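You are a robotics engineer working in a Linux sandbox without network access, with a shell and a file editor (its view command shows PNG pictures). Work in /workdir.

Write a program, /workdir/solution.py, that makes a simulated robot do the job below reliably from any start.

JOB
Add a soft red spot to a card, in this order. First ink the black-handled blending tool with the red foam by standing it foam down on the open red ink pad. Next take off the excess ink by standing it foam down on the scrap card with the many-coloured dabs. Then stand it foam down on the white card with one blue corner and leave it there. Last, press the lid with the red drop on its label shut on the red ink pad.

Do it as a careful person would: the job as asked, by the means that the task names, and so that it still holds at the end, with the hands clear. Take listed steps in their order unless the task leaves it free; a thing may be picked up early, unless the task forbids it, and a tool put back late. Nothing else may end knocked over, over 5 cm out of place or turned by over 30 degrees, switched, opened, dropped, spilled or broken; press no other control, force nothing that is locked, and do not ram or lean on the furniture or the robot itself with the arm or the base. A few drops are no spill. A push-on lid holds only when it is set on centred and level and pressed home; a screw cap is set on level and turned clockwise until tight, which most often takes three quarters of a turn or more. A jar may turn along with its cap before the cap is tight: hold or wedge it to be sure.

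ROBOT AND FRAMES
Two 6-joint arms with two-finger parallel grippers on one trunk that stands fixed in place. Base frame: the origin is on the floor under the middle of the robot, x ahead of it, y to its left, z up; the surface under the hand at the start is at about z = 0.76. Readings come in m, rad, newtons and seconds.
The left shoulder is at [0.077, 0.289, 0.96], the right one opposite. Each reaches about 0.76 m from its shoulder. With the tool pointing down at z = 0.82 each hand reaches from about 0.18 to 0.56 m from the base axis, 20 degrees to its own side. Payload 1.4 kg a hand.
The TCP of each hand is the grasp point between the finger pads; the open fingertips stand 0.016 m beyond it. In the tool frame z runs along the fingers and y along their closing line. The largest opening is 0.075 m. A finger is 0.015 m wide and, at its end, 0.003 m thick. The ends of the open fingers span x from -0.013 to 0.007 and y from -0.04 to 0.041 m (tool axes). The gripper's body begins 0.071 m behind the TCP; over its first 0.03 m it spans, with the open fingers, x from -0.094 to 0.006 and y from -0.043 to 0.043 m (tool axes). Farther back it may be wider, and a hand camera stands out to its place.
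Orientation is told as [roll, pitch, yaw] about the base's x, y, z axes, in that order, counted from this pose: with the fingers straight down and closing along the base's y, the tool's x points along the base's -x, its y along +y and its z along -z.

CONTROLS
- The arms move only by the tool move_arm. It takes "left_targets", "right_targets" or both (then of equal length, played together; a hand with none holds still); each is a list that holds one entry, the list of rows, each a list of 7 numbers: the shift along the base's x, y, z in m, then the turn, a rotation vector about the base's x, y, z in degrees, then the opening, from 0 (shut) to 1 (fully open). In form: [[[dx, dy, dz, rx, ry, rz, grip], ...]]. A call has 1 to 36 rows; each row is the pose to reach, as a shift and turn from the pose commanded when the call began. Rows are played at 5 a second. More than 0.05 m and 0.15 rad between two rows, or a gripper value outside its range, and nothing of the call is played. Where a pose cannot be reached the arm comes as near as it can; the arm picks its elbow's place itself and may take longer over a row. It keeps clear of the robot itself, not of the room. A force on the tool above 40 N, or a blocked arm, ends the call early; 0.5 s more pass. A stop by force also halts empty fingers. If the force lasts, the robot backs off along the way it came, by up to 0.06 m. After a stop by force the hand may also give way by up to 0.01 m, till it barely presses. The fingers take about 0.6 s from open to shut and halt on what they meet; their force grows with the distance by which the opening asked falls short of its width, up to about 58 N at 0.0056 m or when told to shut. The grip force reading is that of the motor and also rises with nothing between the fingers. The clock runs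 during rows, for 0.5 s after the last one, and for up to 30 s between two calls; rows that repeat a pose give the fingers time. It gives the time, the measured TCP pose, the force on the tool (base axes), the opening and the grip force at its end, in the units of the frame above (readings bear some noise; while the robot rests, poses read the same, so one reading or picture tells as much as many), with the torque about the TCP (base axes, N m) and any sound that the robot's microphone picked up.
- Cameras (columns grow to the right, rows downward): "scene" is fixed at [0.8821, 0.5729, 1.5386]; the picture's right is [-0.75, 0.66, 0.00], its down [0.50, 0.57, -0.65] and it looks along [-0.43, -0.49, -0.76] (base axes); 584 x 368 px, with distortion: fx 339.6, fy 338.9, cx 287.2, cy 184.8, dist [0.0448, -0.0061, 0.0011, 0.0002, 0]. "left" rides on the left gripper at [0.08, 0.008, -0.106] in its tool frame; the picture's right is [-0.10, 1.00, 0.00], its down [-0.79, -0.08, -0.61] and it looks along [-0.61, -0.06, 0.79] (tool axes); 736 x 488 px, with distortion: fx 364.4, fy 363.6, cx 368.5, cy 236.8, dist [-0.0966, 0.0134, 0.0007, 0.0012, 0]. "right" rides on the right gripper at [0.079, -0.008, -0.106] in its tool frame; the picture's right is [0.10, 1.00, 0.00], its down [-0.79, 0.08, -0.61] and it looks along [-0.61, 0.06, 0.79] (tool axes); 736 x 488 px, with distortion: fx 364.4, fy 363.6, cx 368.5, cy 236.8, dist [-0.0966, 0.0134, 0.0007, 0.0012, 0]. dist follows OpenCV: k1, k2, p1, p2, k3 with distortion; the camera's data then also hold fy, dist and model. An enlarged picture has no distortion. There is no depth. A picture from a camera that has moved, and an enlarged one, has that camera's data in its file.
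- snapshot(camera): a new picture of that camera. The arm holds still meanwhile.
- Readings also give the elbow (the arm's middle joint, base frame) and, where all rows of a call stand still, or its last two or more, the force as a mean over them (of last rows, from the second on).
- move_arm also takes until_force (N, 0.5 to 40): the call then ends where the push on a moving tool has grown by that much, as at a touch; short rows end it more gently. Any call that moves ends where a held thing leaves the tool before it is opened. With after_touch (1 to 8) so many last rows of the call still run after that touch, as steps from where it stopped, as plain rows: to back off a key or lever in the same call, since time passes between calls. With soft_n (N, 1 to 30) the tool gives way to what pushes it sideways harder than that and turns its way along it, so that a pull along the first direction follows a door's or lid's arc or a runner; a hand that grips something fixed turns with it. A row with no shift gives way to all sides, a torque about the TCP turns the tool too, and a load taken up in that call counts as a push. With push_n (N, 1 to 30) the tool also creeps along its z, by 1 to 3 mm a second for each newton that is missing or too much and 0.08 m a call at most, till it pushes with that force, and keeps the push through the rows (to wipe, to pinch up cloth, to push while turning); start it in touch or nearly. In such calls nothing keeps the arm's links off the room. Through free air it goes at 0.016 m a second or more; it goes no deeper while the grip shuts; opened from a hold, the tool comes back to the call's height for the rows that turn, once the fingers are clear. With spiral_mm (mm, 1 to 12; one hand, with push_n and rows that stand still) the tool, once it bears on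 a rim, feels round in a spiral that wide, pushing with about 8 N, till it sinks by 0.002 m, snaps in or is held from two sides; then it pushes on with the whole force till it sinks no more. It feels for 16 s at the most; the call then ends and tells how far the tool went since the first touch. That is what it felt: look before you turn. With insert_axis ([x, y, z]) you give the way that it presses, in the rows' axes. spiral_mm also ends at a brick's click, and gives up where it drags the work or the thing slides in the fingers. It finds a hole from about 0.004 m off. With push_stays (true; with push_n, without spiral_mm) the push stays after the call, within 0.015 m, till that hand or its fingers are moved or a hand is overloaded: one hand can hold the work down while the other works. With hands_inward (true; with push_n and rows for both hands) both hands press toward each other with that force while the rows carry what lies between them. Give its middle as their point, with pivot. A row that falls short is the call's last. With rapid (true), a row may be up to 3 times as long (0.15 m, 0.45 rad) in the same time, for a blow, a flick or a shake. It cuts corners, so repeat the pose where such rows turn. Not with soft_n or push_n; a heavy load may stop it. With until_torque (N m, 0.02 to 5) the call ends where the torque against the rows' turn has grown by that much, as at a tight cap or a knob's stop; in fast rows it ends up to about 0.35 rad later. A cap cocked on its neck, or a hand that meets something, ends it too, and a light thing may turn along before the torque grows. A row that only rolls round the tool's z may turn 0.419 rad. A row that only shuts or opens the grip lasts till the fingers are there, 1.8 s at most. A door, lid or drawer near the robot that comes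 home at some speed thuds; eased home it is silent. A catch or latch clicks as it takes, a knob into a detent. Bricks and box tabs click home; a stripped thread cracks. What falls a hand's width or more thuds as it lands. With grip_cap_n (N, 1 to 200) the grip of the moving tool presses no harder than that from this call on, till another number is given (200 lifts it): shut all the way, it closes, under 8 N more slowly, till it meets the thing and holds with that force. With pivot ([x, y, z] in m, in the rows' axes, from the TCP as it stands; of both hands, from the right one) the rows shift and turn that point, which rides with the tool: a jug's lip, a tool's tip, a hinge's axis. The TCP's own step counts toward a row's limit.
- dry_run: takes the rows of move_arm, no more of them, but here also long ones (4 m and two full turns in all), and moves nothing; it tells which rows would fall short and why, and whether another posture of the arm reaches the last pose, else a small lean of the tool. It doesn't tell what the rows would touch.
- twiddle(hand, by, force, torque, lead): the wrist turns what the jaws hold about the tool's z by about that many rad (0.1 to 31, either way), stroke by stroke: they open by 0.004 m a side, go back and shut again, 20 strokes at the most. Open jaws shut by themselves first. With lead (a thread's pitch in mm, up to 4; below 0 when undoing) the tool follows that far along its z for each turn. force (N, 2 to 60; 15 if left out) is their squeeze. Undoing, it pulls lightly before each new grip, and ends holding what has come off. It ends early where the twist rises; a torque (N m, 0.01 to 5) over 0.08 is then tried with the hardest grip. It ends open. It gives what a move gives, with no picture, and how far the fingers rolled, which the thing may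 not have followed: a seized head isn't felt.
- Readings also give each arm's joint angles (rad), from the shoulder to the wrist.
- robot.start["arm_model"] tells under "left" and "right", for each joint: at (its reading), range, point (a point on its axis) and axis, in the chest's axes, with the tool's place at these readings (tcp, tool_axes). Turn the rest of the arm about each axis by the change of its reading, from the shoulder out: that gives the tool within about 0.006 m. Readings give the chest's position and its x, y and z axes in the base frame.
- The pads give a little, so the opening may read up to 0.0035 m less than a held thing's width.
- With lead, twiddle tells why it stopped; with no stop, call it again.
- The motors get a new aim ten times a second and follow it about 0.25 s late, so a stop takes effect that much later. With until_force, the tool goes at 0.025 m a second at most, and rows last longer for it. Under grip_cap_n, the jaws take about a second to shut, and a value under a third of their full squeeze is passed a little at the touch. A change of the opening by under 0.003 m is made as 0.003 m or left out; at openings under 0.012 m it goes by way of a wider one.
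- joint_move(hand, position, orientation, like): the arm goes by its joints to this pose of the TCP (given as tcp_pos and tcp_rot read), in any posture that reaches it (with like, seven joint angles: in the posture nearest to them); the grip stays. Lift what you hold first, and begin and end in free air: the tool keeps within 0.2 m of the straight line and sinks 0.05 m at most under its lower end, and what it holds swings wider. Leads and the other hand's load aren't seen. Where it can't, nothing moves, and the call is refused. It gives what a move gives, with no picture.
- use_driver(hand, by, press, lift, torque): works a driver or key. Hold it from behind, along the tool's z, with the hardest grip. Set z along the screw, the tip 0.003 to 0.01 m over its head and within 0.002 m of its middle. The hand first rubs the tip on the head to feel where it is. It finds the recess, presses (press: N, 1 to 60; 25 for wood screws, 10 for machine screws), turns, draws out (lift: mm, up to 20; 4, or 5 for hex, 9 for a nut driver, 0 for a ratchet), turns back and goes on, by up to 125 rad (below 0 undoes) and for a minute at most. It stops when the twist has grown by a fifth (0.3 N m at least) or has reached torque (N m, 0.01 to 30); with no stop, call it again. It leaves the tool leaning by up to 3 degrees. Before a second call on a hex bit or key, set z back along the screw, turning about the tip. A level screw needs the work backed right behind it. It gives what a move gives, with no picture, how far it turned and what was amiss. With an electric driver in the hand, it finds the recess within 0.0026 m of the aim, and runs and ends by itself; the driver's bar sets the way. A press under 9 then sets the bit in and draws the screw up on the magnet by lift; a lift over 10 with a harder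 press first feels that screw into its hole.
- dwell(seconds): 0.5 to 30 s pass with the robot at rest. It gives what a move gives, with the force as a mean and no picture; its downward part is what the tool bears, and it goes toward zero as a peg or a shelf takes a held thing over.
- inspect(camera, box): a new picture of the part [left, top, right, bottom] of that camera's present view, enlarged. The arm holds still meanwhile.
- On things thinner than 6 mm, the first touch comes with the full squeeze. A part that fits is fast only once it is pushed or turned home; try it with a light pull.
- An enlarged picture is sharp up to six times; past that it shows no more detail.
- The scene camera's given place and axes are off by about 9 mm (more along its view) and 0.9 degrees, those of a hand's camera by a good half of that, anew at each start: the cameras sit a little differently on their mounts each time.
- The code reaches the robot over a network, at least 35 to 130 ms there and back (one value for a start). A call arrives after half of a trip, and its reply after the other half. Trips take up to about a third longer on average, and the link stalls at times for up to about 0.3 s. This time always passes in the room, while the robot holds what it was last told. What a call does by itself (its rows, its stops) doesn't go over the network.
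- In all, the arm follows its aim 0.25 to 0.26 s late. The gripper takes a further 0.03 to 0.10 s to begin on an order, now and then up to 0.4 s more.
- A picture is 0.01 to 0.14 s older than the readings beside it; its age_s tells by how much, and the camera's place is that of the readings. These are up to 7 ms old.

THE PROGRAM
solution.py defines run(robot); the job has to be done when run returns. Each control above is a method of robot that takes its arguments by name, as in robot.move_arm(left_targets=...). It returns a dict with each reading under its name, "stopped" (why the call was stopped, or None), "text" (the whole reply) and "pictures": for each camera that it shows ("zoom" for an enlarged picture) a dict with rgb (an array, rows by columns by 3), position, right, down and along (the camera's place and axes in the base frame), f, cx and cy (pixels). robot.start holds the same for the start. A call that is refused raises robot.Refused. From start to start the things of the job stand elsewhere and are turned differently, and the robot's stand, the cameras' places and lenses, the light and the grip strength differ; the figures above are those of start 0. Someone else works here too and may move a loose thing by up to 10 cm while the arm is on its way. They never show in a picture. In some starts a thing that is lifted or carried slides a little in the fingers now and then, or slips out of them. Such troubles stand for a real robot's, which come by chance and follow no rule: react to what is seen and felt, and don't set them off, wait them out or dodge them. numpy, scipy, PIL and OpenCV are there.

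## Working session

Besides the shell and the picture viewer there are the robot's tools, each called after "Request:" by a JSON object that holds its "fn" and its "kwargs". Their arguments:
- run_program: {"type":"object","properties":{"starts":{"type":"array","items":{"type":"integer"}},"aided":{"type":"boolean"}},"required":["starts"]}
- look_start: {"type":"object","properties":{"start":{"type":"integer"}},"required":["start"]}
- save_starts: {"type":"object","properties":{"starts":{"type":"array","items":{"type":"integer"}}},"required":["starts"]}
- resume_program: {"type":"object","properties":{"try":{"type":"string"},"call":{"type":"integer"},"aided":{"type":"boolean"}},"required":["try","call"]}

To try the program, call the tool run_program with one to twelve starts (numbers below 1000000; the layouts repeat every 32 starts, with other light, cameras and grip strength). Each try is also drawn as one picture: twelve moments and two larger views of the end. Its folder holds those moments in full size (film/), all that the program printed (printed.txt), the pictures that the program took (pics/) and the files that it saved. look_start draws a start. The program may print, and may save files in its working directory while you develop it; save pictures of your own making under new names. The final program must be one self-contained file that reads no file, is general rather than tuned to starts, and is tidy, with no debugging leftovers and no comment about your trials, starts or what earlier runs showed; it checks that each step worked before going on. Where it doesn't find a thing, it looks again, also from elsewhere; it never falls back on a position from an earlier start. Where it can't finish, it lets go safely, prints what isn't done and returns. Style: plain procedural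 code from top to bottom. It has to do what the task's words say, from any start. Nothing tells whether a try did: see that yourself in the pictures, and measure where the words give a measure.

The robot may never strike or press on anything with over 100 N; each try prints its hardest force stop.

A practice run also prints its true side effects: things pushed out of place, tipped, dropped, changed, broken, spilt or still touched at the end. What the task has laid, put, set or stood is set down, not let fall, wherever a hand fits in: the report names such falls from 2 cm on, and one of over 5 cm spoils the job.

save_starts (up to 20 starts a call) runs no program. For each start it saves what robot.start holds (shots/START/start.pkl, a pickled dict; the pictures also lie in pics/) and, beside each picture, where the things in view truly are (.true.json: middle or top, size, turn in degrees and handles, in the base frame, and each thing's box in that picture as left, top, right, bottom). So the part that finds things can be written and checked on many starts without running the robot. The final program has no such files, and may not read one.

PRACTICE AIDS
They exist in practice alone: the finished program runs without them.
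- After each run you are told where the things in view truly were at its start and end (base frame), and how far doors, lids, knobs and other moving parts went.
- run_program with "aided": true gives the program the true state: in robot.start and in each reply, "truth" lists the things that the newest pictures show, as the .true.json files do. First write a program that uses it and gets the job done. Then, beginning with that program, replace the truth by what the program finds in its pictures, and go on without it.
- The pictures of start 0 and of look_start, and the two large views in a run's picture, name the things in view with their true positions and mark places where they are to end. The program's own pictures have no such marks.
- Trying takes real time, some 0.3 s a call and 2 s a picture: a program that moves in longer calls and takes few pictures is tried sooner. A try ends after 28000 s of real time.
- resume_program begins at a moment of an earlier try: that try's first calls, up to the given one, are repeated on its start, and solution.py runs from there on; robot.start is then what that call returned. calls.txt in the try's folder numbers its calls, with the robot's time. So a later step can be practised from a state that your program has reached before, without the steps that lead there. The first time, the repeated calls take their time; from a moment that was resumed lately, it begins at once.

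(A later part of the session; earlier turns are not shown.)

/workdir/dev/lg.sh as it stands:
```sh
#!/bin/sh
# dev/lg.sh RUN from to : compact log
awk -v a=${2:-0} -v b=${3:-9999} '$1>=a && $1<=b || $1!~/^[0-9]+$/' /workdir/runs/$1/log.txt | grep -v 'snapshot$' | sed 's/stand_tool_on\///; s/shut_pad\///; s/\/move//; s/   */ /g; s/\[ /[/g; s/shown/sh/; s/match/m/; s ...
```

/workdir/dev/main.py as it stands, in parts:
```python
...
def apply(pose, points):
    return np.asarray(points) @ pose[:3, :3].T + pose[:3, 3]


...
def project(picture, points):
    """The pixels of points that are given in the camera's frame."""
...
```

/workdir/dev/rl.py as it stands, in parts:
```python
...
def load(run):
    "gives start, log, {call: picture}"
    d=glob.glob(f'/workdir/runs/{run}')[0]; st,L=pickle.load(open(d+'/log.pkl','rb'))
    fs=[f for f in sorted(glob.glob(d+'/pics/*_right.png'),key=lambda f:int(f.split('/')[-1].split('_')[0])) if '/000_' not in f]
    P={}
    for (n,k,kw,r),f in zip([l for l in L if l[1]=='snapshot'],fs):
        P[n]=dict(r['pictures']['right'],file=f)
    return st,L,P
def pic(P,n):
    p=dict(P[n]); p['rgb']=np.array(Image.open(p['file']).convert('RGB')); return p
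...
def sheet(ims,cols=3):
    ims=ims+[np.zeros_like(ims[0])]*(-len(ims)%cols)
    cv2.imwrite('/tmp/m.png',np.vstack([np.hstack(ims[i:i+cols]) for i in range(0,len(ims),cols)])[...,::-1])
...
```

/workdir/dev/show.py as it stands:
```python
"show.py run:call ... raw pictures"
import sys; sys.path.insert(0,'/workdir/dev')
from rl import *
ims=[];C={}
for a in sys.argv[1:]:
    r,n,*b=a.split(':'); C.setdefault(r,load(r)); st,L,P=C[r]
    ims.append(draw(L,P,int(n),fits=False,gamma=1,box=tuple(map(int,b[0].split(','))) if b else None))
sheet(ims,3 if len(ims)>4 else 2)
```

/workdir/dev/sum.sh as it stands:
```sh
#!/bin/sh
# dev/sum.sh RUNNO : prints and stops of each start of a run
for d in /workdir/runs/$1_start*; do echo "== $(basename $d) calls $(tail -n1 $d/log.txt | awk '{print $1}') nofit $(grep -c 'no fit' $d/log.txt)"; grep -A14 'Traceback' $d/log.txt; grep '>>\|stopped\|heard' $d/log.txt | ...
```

Request:
{"fn": "run_program", "kwargs": {"starts": [1,2,3,4], "aided": true}}

```text
start 1: the program ran to its end; ended at 58 s after 48 calls; force stops 0; side effects: none; picture: runs/019_start1/film.png
truly, at the start (base frame, m): blending tool for red ink middle [0.362, -0.324, 0.802], turned 88.0 degrees; red ink pad middle [0.33, -0.138, 0.768], turned 171.0 degrees; scrap card with trial dabs middle [0.45, -0.41, 0.761], its own corners [[0.373, -0.366, 0.76], [0.388, -0.473, 0.76], [0.527, -0.454, 0.76], [0.512, -0.347, 0.76]], 100% lying open; white card with a blue corner middle [0.539, -0.174, 0.761], its own corners [[0.469, -0.119, 0.76], [0.469, -0.227, 0.76], [0.609, -0.228, 0.76], [0.609, -0.12, 0.76]], 100% lying open; red ink pad lid middle [0.37, -0.01, 0.767], turned -90.0 degrees; ink roller middle [0.517, -0.62, 0.767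], turned -90.0 degrees; red foam pad middle [0.362, -0.324, 0.763], turned 88.0 degrees; rubber roller middle [0.584, -0.62, 0.776], turned to 1.8 degrees (shut 0.0, open 360.0); craft heat tool middle [0.546, -0.735, 0.785], turned -90.0 degrees; blue ink pad middle [0.545, -0.042, 0.768], turned -59.0 degrees; cream card middle [0.52, 0.315, 0.761], its own corners [[0.452, 0.371, 0.76], [0.448, 0.263, 0.76], [0.588, 0.258, 0.76], [0.592, 0.366, 0.76]], 100% lying open; blue ink pad lid middle [0.634, 0.001, 0.767], turned -64.0 degrees; blending tool for blue ink middle [0.553, -0.256, 0.773], turned -84.0 degrees; embosser lever middle [0.517, -0.94, 0.875], turned to -0.0 degrees (shut 0.0, open 33.0)
truly, at the end (base frame, m): blending tool for red ink middle [0.408, -0.185, 0.773], turned 110.0 degrees; red ink pad middle [0.33, -0.138, 0.768], turned 171.0 degrees; scrap card with trial dabs middle [0.45, -0.41, 0.761], its own corners [[0.373, -0.366, 0.76], [0.388, -0.473, 0.76], [0.527, -0.454, 0.76], [0.512, -0.347, 0.76]], 100% lying open; white card with a blue corner middle [0.539, -0.174, 0.761], its own corners [[0.469, -0.119, 0.76], [0.469, -0.227, 0.76], [0.609, -0.228, 0.76], [0.609, -0.12, 0.76]], 100% lying open; red foam pad middle [0.398, -0.222, 0.779], turned 110.0 degrees; ink roller middle [0.517, -0.62, 0.767], turned -90.0 degrees; blending tool for blue ink middle [0.553, -0.256, 0.773], turned -84.0 degrees; blue foam pad middle [0.591, -0.251, 0.779], turned -84.0 degrees; rubber roller middle [0.584, -0.62, 0.776], turned to 1.8 degrees (shut 0.0, open 360.0); cream card middle [0.52, 0.315, 0.761], its own corners [[0.452, 0.371, 0.76], [0.448, 0.263, 0.76], [0.588, 0.258, 0.76], [0.592, 0.366, 0.76]], 100% lying open; stamping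 platform lid middle [0.528, 0.53, 0.773], turned to -0.5 degrees (shut 0.0, open 171.0); stamping platform middle [0.531, 0.53, 0.769], turned -90.0 degrees; craft heat tool middle [0.546, -0.735, 0.785], turned -90.0 degrees; heat tool switch middle [0.605, -0.736, 0.815], turned to -12.0 degrees (shut -12.0, open 12.0); rubber stamp middle [0.755, -0.45, 0.772], turned -76.0 degrees; star stamp middle [0.755, -0.54, 0.772], turned -117.0 degrees
truly, parts that move: rubber roller turns from 0 (shut) to 360 (open) degrees: 1.8 at the start, 1.8 to 1.8 on the way, 1.8 at the end; embosser lever turns from 0 (shut) to 33 (open) degrees: -0 at the start, -0 to -0 on the way, -0 at the end; stamping platform lid turns from 0 (shut) to 171 (open) degrees: -0.5 at the start, -0.5 to -0.5 on the way, -0.5 at the end; heat tool switch turns from -12 (shut) to 12 (open) degrees: -12 at the start, -12 to -12 on the way, -12 at the end

start 2: the program ran to its end; ended at 103 s after 96 calls; force stops 0; side effects: none; picture: runs/019_start2/film.png
truly, at the start (base frame, m): blending tool for red ink middle [0.353, -0.305, 0.802], turned -23.0 degrees; red ink pad middle [0.419, -0.183, 0.768], turned 76.0 degrees; scrap card with trial dabs middle [0.5, -0.46, 0.761], its own corners [[0.423, -0.416, 0.76], [0.438, -0.523, 0.76], [0.577, -0.504, 0.76], [0.562, -0.397, 0.76]], 100% lying open; white card with a blue corner middle [0.589, -0.224, 0.761], its own corners [[0.519, -0.169, 0.76], [0.519, -0.277, 0.76], [0.659, -0.278, 0.76], [0.659, -0.17, 0.76]], 100% lying open; red foam pad middle [0.353, -0.305, 0.763], turned -23.0 degrees; red ink pad lid middle [0.42, -0.06, 0.767], turned -90.0 degrees; blue ink pad middle [0.595, -0.092, 0.768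], turned -59.0 degrees; blending tool for blue ink middle [0.603, -0.306, 0.773], turned -84.0 degrees; blue foam pad middle [0.641, -0.301, 0.779], turned -84.0 degrees; blue ink pad lid middle [0.684, -0.049, 0.767], turned -64.0 degrees; cream card middle [0.57, 0.265, 0.761], its own corners [[0.502, 0.321, 0.76], [0.498, 0.213, 0.76], [0.638, 0.208, 0.76], [0.642, 0.316, 0.76]], 100% lying open
truly, at the end (base frame, m): blending tool for red ink middle [0.433, -0.376, 0.773], turned -1.0 degrees; red ink pad middle [0.356, -0.181, 0.768], turned 75.0 degrees; scrap card with trial dabs middle [0.5, -0.46, 0.761], its own corners [[0.423, -0.416, 0.76], [0.438, -0.523, 0.76], [0.577, -0.504, 0.76], [0.562, -0.397, 0.76]], 100% lying open; white card with a blue corner middle [0.589, -0.224, 0.761], its own corners [[0.519, -0.169, 0.76], [0.519, -0.277, 0.76], [0.659, -0.278, 0.76], [0.659, -0.17, 0.76]], 100% lying open; red ink pad lid middle [0.42, -0.06, 0.767], turned -90.0 degrees; blue ink pad middle [0.595, -0.092, 0.768], turned -59.0 degrees; blue ink pad lid middle [0.684, -0.049, 0.767], turned -64.0 degrees; stamping platform lid middle [0.578, 0.48, 0.773], turned to -0.5 degrees (shut 0.0, open 171.0); stamping platform middle [0.581, 0.48, 0.769], turned -90.0 degrees; blending tool for blue ink middle [0.603, -0.306, 0.773], turned -84.0 degrees; blue foam pad middle [0.641, -0.301, 0.779], turned -84.0 degrees; cream card middle [0.57, 0.265, 0.761], its own corners [[0.502, 0.321, 0.76], [0.498, 0.213, 0.76], [0.638, 0.208, 0.76], [0.642, 0.316, 0.76]], 100% lying open; red foam pad middle [0.417, -0.411, 0.779], turned -1.0 degrees; white gift tag blank middle [0.735, 0.13, 0.761], its own corners [[0.696, 0.161, 0.76], [0.69, 0.107, 0.76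], [0.774, 0.099, 0.76], [0.78, 0.152, 0.76]], 100% lying open; yellow ink pad lid middle [0.804, -0.118, 0.772], turned -97.0 degrees; yellow ink pad middle [0.804, -0.118, 0.768], turned -97.0 degrees
truly, parts that move: stamping platform lid turns from 0 (shut) to 171 (open) degrees: -0.5 at the start, -0.5 to -0.5 on the way, -0.5 at the end; rubber roller turns from 0 (shut) to 360 (open) degrees: 1.8 at the start, 1.8 to 1.8 on the way, 1.8 at the end

start 3: the program ran to its end; ended at 61 s after 48 calls; force stops 0; side effects: none; picture: runs/019_start3/film.png
truly, at the start (base frame, m): blending tool for red ink middle [0.4, -0.319, 0.802], turned 118.0 degrees; red ink pad middle [0.446, -0.186, 0.768], turned 162.0 degrees; scrap card with trial dabs middle [0.5, -0.46, 0.761], its own corners [[0.423, -0.416, 0.76], [0.438, -0.523, 0.76], [0.577, -0.504, 0.76], [0.562, -0.397, 0.76]], 100% lying open; white card with a blue corner middle [0.589, -0.224, 0.761], its own corners [[0.519, -0.169, 0.76], [0.519, -0.277, 0.76], [0.659, -0.278, 0.76], [0.659, -0.17, 0.76]], 100% lying open; red foam pad middle [0.4, -0.319, 0.763], turned 118.0 degrees; red ink pad lid middle [0.42, -0.06, 0.767], turned -90.0 degrees; blending tool for blue ink middle [0.603, -0.306, 0.773], turned -84.0 degrees; blue ink pad middle [0.595, -0.092, 0.768], turned -59.0 degrees; blue foam pad middle [0.641, -0.301, 0.779], turned -84.0 degrees; blue ink pad lid middle [0.684, -0.049, 0.767], turned -64.0 degrees; cream card middle [0.57, 0.265, 0.761], its own corners [[0.502, 0.321, 0.76], [0.498, 0.213, 0.76], [0.638, 0.208, 0.76], [0.642, 0.316, 0.76]], 100% lying open
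truly, at the end (base frame, m): blending tool for red ink middle [0.399, -0.237, 0.773], turned 68.0 degrees; red ink pad middle [0.446, -0.186, 0.768], turned 162.0 degrees; scrap card with trial dabs middle [0.5, -0.46, 0.761], its own corners [[0.423, -0.416, 0.76], [0.438, -0.523, 0.76], [0.577, -0.504, 0.76], [0.562, -0.397, 0.76]], 100% lying open; white card with a blue corner middle [0.589, -0.224, 0.761], its own corners [[0.519, -0.169, 0.76], [0.519, -0.277, 0.76], [0.659, -0.278, 0.76], [0.659, -0.17, 0.76]], 100% lying open; red foam pad middle [0.365, -0.219, 0.779], turned 68.0 degrees; red ink pad lid middle [0.42, -0.06, 0.767], turned -90.0 degrees; stamping platform lid middle [0.578, 0.48, 0.773], turned to -0.5 degrees (shut 0.0, open 171.0); stamping platform middle [0.581, 0.48, 0.769], turned -90.0 degrees; cream card middle [0.57, 0.265, 0.761], its own corners [[0.502, 0.321, 0.76], [0.498, 0.213, 0.76], [0.638, 0.208, 0.76], [0.642, 0.316, 0.76]], 100% lying open; blue ink pad middle [0.595, -0.092, 0.768], turned -59.0 degrees
truly, parts that move: stamping platform lid turns from 0 (shut) to 171 (open) degrees: -0.5 at the start, -0.5 to -0.5 on the way, -0.5 at the end; rubber roller turns from 0 (shut) to 360 (open) degrees: 1.8 at the start, 1.8 to 1.8 on the way, 1.8 at the end

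start 4: the program ran to its end; ended at 108 s after 100 calls; force stops 0; side effects: none; picture: runs/019_start4/film.png
truly, at the start (base frame, m): blending tool for red ink middle [0.492, -0.389, 0.802], turned 33.0 degrees; red ink pad middle [0.317, -0.213, 0.768], turned 64.0 degrees; scrap card with trial dabs middle [0.5, -0.46, 0.761], its own corners [[0.423, -0.416, 0.76], [0.438, -0.523, 0.76], [0.577, -0.504, 0.76], [0.562, -0.397, 0.76]], 100% lying open; white card with a blue corner middle [0.589, -0.224, 0.761], its own corners [[0.519, -0.169, 0.76], [0.519, -0.277, 0.76], [0.659, -0.278, 0.76], [0.659, -0.17, 0.76]], 100% lying open; red ink pad lid middle [0.42, -0.06, 0.767], turned -90.0 degrees; red foam pad middle [0.492, -0.389, 0.763], turned 33.0 degrees; blending tool for blue ink middle [0.603, -0.306, 0.773], turned -84.0 degrees; blue ink pad middle [0.595, -0.092, 0.768], turned -59.0 degrees; cream card middle [0.57, 0.265, 0.761], its own corners [[0.502, 0.321, 0.76], [0.498, 0.213, 0.76], [0.638, 0.208, 0.76], [0.642, 0.316, 0.76]], 100% lying open; blue foam pad middle [0.641, -0.301, 0.779], turned -84.0 degrees; blue ink pad lid middle [0.684, -0.049, 0.767], turned -64.0 degrees; white gift tag blank middle [0.735, 0.13, 0.761], its own corners [[0.696, 0.161, 0.76], [0.69, 0.107, 0.76], [0.774, 0.099, 0.76], [0.78, 0.152, 0.76]], 100% lying open
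truly, at the end (base frame, m): blending tool for red ink middle [0.346, -0.345, 0.773], turned -61.0 degrees; red ink pad middle [0.317, -0.213, 0.768], turned 64.0 degrees; scrap card with trial dabs middle [0.5, -0.46, 0.761], its own corners [[0.423, -0.416, 0.76], [0.438, -0.523, 0.76], [0.577, -0.504, 0.76], [0.562, -0.397, 0.76]], 100% lying open; white card with a blue corner middle [0.589, -0.224, 0.761], its own corners [[0.519, -0.169, 0.76], [0.519, -0.277, 0.76], [0.659, -0.278, 0.76], [0.659, -0.17, 0.76]], 100% lying open; red ink pad lid middle [0.42, -0.06, 0.767], turned -90.0 degrees; blue ink pad middle [0.595, -0.092, 0.768], turned -59.0 degrees; red foam pad middle [0.353, -0.306, 0.779], turned -61.0 degrees; blue ink pad lid middle [0.684, -0.049, 0.767], turned -64.0 degrees; stamping platform lid middle [0.578, 0.48, 0.773], turned to -0.5 degrees (shut 0.0, open 171.0); stamping platform middle [0.581, 0.48, 0.769], turned -90.0 degrees; blending tool for blue ink middle [0.603, -0.306, 0.773], turned -84.0 degrees; blue foam pad middle [0.641, -0.301, 0.779], turned -84.0 degrees; cream card middle [0.57, 0.265, 0.761], its own corners [[0.502, 0.321, 0.76], [0.498, 0.213, 0.76], [0.638, 0.208, 0.76], [0.642, 0.316, 0.76]], 100% lying open; white gift tag blank middle [0.735, 0.13, 0.761], its own corners [[0.696, 0.161, 0.76], [0.69, 0.107, 0.76], [0.774, 0.099, 0.76], [0.78, 0.152, 0.76]], 100% lying open; yellow ink pad lid middle [0.804, -0.118, 0.772], turned -97.0 degrees
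truly, parts that move: stamping platform lid turns from 0 (shut) to 171 (open) degrees: -0.5 at the start, -0.5 to -0.5 on the way, -0.5 at the end; rubber roller turns from 0 (shut) to 360 (open) degrees: 1.8 at the start, 1.8 to 1.8 on the way, 1.8 at the end
```

```bash
cd /workdir && sh dev/sum.sh 019 | sed 's/tip.*push/push/; s/Done: .*/Done/'
```

```text
== 019_start1 calls 48 nofit 50
 26 >> INJECT drop red blending tool
 27 >> Trying again: the red blending tool slipped out of the fingers.
 48 >> Not done: ink the tool; blot it on the scrap card; stand it on the white card; shut the ink pad (not found: red blending tool).
== 019_start2 calls 96 nofit 46
 26 >> INJECT drop red blending tool
 27 >> Trying again: the red blending tool slipped out of the fingers.
 75 >> INJECT drop red blending tool
 76 >> Trying again: the red blending tool slipped out of the fingers.
 96 >> Not done: blot it on the scrap card; stand it on the white card; shut the ink pad (not found: red blending tool).
== 019_start3 calls 48 nofit 50
 27 >> INJECT drop red blending tool
 28 >> Trying again: the red blending tool slipped out of the fingers.
 48 >> Not done: ink the tool; blot it on the scrap card; stand it on the white card; shut the ink pad (not found: red blending tool).
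== 019_start4 calls 100 nofit 46
 27 >> INJECT drop red blending tool
 28 >> Trying again: the red blending tool slipped out of the fingers.
 79 >> INJECT drop red blending tool
 80 >> Trying again: the red blending tool slipped out of the fingers.
100 >> Not done: blot it on the scrap card; stand it on the white card; shut the ink pad (not found: red blending tool).
```

```bash
cd /workdir && sh dev/lg.sh 019_start2 24 60 | grep -v 'pick/lower\|no fit' | cut -c1-170; grep -h 'red ink pad ' runs/012_start2/log.txt | sed 's/.*|//' | sort | uniq -c
```

```text
 24 transfer/transfer/pick/set_grip t25 tip [355.5 -305.7 8.8] d [0 0 0] F [-0. 0. 2.] gap 30.0 21N {'grip_cap_n': 22} 
 25 tool [354.5 -305.4 3.3] yaw -2.9 tilt 0.2 sh 0.70 m 0.99 inhand [2.9 0. 23.8] | true [353. -305. 42.] y-23.0 t0
 26 carry_over/carry_to/settle t27 tip [352. -304.9 37.2] d [0.6 0.4 34.7] F [2. -1. -3.] gap 30.0 21N 
 26 >> INJECT drop tool
 27 transfer/transfer/glance_at t29 tip [389.7 -243.7 47. ] d [34.6 60.9 3.1] F [-2. -1. 1.] gap 0.0 27N 
 27 >> Trying again: the tool slipped out of the fingers.
 28 transfer/put_back/let_go/set_grip t31 tip [389.6 -243.2 47. ] d [0 0 0] F [1. 0. 0.] gap 51.9 0N 
 29 put_back/let_go/rise t32 tip [387.1 -243.4 109.8] d [0. 0. 70.3] F [0. -1. -2.] gap 51.9 0N 
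 30 tool [355.9 -292.8 4.5] yaw -0.7 tilt 0.4 sh 0.58 m 0.95 | true [354. -295. 42.] y-21.0 t0
 30 pad [360.2 -178.5 0.5] yaw 75.3 tilt 1.0 sh 0.79 m 0.99 | true [356. -181. 8.] y75.0 t0
 32 transfer/transfer/pick/set_grip t34 tip [387.9 -242.9 109.7] d [0 0 0] F [-0. -2. -2.] gap 51.9 0N 
 33 pick/hover/travel t35 tip [361.9 -290.2 121.5] d [-30.6 -48.9 7.5] F [2. 2. 1.] gap 51.9 0N 
 34 pick/hover/settle t36 tip [354. -294.1 111. ] d [-4.7 -2.6 -10.1] F [2. 2. 0.] gap 51.9 0N 
 35 tool [356.9 -295.3 2.6] yaw -1.4 tilt 0.3 sh 1.00 m 0.96 | true [354. -295. 42.] y-21.0 t0
 39 tool [357.5 -294.5 1.9] yaw -1.1 tilt 0.4 sh 1.00 m 0.94 | true [354. -295. 42.] y-21.0 t0
 44 tool [357.5 -293.8 1.8] yaw 0.0 tilt 0.4 sh 0.79 m 0.95 | true [354. -295. 42.] y-21.0 t0
 45 transfer/transfer/pick/set_grip t47 tip [356.5 -294.2 7.1] d [0 0 0] F [0. -0. 0.] gap 30.0 21N {'grip_cap_n': 22} 
 46 tool [356.4 -294.4 3. ] yaw 0.6 tilt 0.6 sh 0.67 m 0.99 inhand [1.6 -0.1 22.8] | true [354. -295. 42.] y-21.0 t0
 47 carry_over/carry_to/settle t48 tip [353. -294.1 36. ] d [1.2 0.4 35.1] F [-0. -1. -3.] gap 30.0 21N 
 48 transfer/transfer/glance_at t50 tip [366.1 -177.2 48.1] d [8.3 113.6 6.1] F [-3. -2. 0.] gap 30.0 21N 
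 49 tool [366.1 -177.2 43.8] yaw 19.2 tilt 1.4 sh 0.68 m 0.96 inhand [1.8 0. 23. ] | true [363. -180. 83.] y-1.0 t2
 49 pad [361.8 -176.7 0.3] yaw 75.8 tilt 1.2 sh 0.87 m 0.98 | true [356. -181. 8.] y75.0 t0
 50 tool [366.1 -177.6 43.7] yaw 21.5 tilt 1.6 sh 0.67 m 0.95 inhand [1.6 -0.1 23.1] | true [363. -180. 83.] y-1.0 t2
 51 transfer/set_down/lower t52 tip [361.3 -178.5 37.5] d [-3.8 0.6 -10. ] F [-3. -1. 0.] gap 30.0 21N 
 52 transfer/set_down/lower t53 tip [366.1 -175. 30.8] d [0.4 1.5 -10. ] F [-0. -1. 1.] gap 30.0 21N 
 53 transfer/set_down/lower t54 tip [360.8 -177.1 23.9] d [-4.3 -1.8 -6.6] F [-1. -1. 1.] gap 30.0 21N 
 54 transfer/transfer/set_down/push t57 tip [360.9 -177. 22.9] d [0 0 0] F [-3. -2. 6.] gap 30.0 21N {'push_n': 2, 'insert_axis': [0, 0, -1]} 
 55 tool [361. -177.2 18.7] yaw 23.0 tilt 0.4 sh 0.68 m 0.98 inhand [1.5 -0.1 23. ] | true [359. -179. 58.] y0.0 t0
 56 transfer/transfer/let_go/set_grip t59 tip [360.9 -177. 20.5] d [0 0 0] F [-1. -1. 2.] gap 52.3 0N 
 57 transfer/let_go/rise t61 tip [355.7 -178.1 109. ] d [0. 0. 96.6] F [-1. -1. -2.] gap 52.3 0N 
 58 tool [362.2 -176.7 17.7] yaw 25.7 tilt 0.2 sh 1.00 m 0.98 | true [359. -179. 58.] y0.0 t0
 58 pad [360.8 -177.7 0.6] yaw 75.3 tilt 0.8 sh 0.70 m 0.99 | true [356. -181. 8.] y75.0 t0
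 60 transfer/transfer/pick/set_grip t62 tip [355.9 -178.2 109.2] d [0 0 0] F [-1. -1. -2.] gap 52.3 0N 
      1  11      no fit red ink pad [ 420.6 -181.     0. ]
      5  true [ 419. -183.    8.] y76.0 t0
      3  true [ 421. -182.    8.] y76.0 t0
```

```bash
cd /workdir && export OMP_NUM_THREADS=1; grep 'snapshot' runs/019_start1/log.txt | awk '{print $1}' | tr '\n' ' '; python3 dev/show.py 019_start1:30 019_start1:33 019_start1:35 019_start3:34 019_start4:86 019_start2:82
```

```text
3 5 7 9 14 18 23 25 31 34 36 38 40 42 44 46 48 Traceback (most recent call last):
  File "/workdir/dev/show.py", line 7, in <module>
    ims.append(draw(L,P,int(n),fits=False,gamma=1,box=tuple(map(int,b[0].split(','))) if b else None))
               ~~~~^^^^^^^^^^^^^^^^^^^^^^^^^^^^^^^^^^^^^^^^^^^^^^^^^^^^^^^^^^^^^^^^^^^^^^^^^^^^^^^^^^
  File "/workdir/dev/rl.py", line 22, in draw
    p=pic(P,n); im=(255*(p['rgb']/255.)**gamma).astype(np.uint8)
  File "/workdir/dev/rl.py", line 14, in pic
    p=dict(P[n]); p['rgb']=np.array(Image.open(p['file']).convert('RGB')); return p
           ~^^^
KeyError: 30
```

View /tmp/m.png

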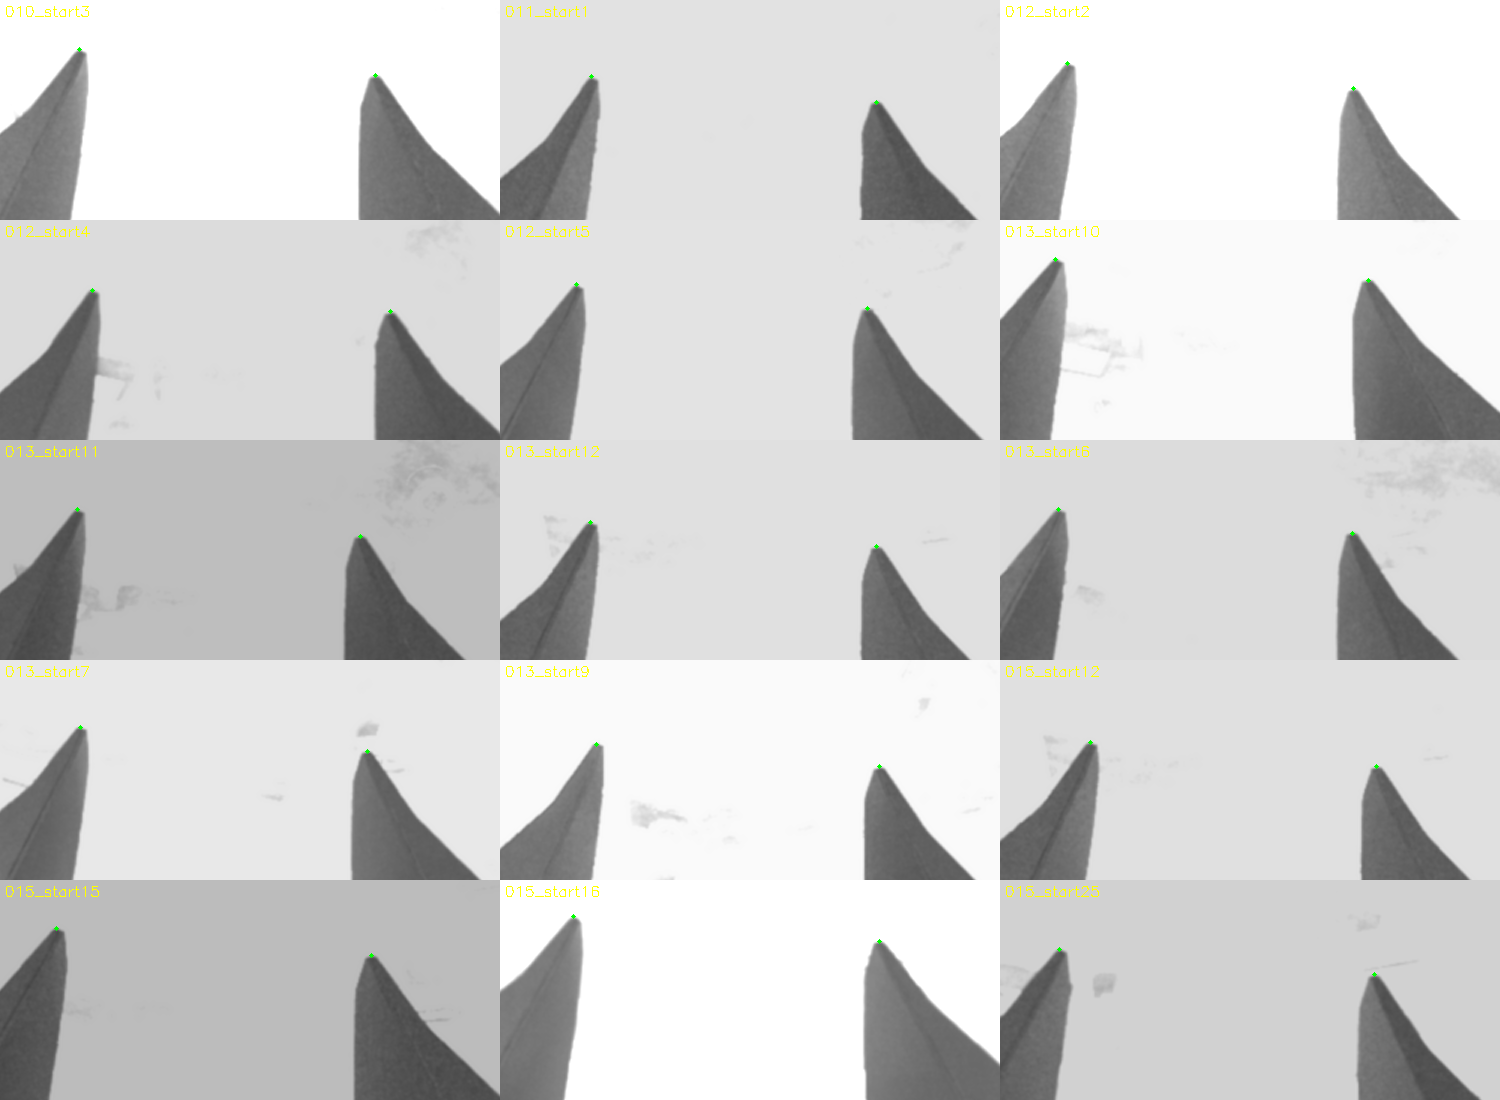

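```bash
cd /workdir && export OMP_NUM_THREADS=1; python3 - <<'E'
import sys; sys.path.insert(0,'dev')
from rl import *
T={1:(.408,-.185),2:(.433,-.376),3:(.399,-.237),4:(.346,-.345)}; ims=[]
for k,xy in T.items():
    st,L,P=load(f'019_start{k}')
    for n in sorted(P)[-9:-3]:
        f=[f for m,kk,nm,f in L if m==n and kk=='fit'][0]; p=pic(P,n)
        c=apply(inv(f['camera']),(*xy,.773)); u=project(p,c); z=250/(0.12*p['f']/norm(c))
        ims.append(cv2.warpAffine(p['rgb'],np.array([[z,0,125-z*u[0]],[0,z,125-z*u[1]]]),(250,250),flags=cv2.INTER_CUBIC))
sheet(ims,6)
E
```

```text
(no output)
```

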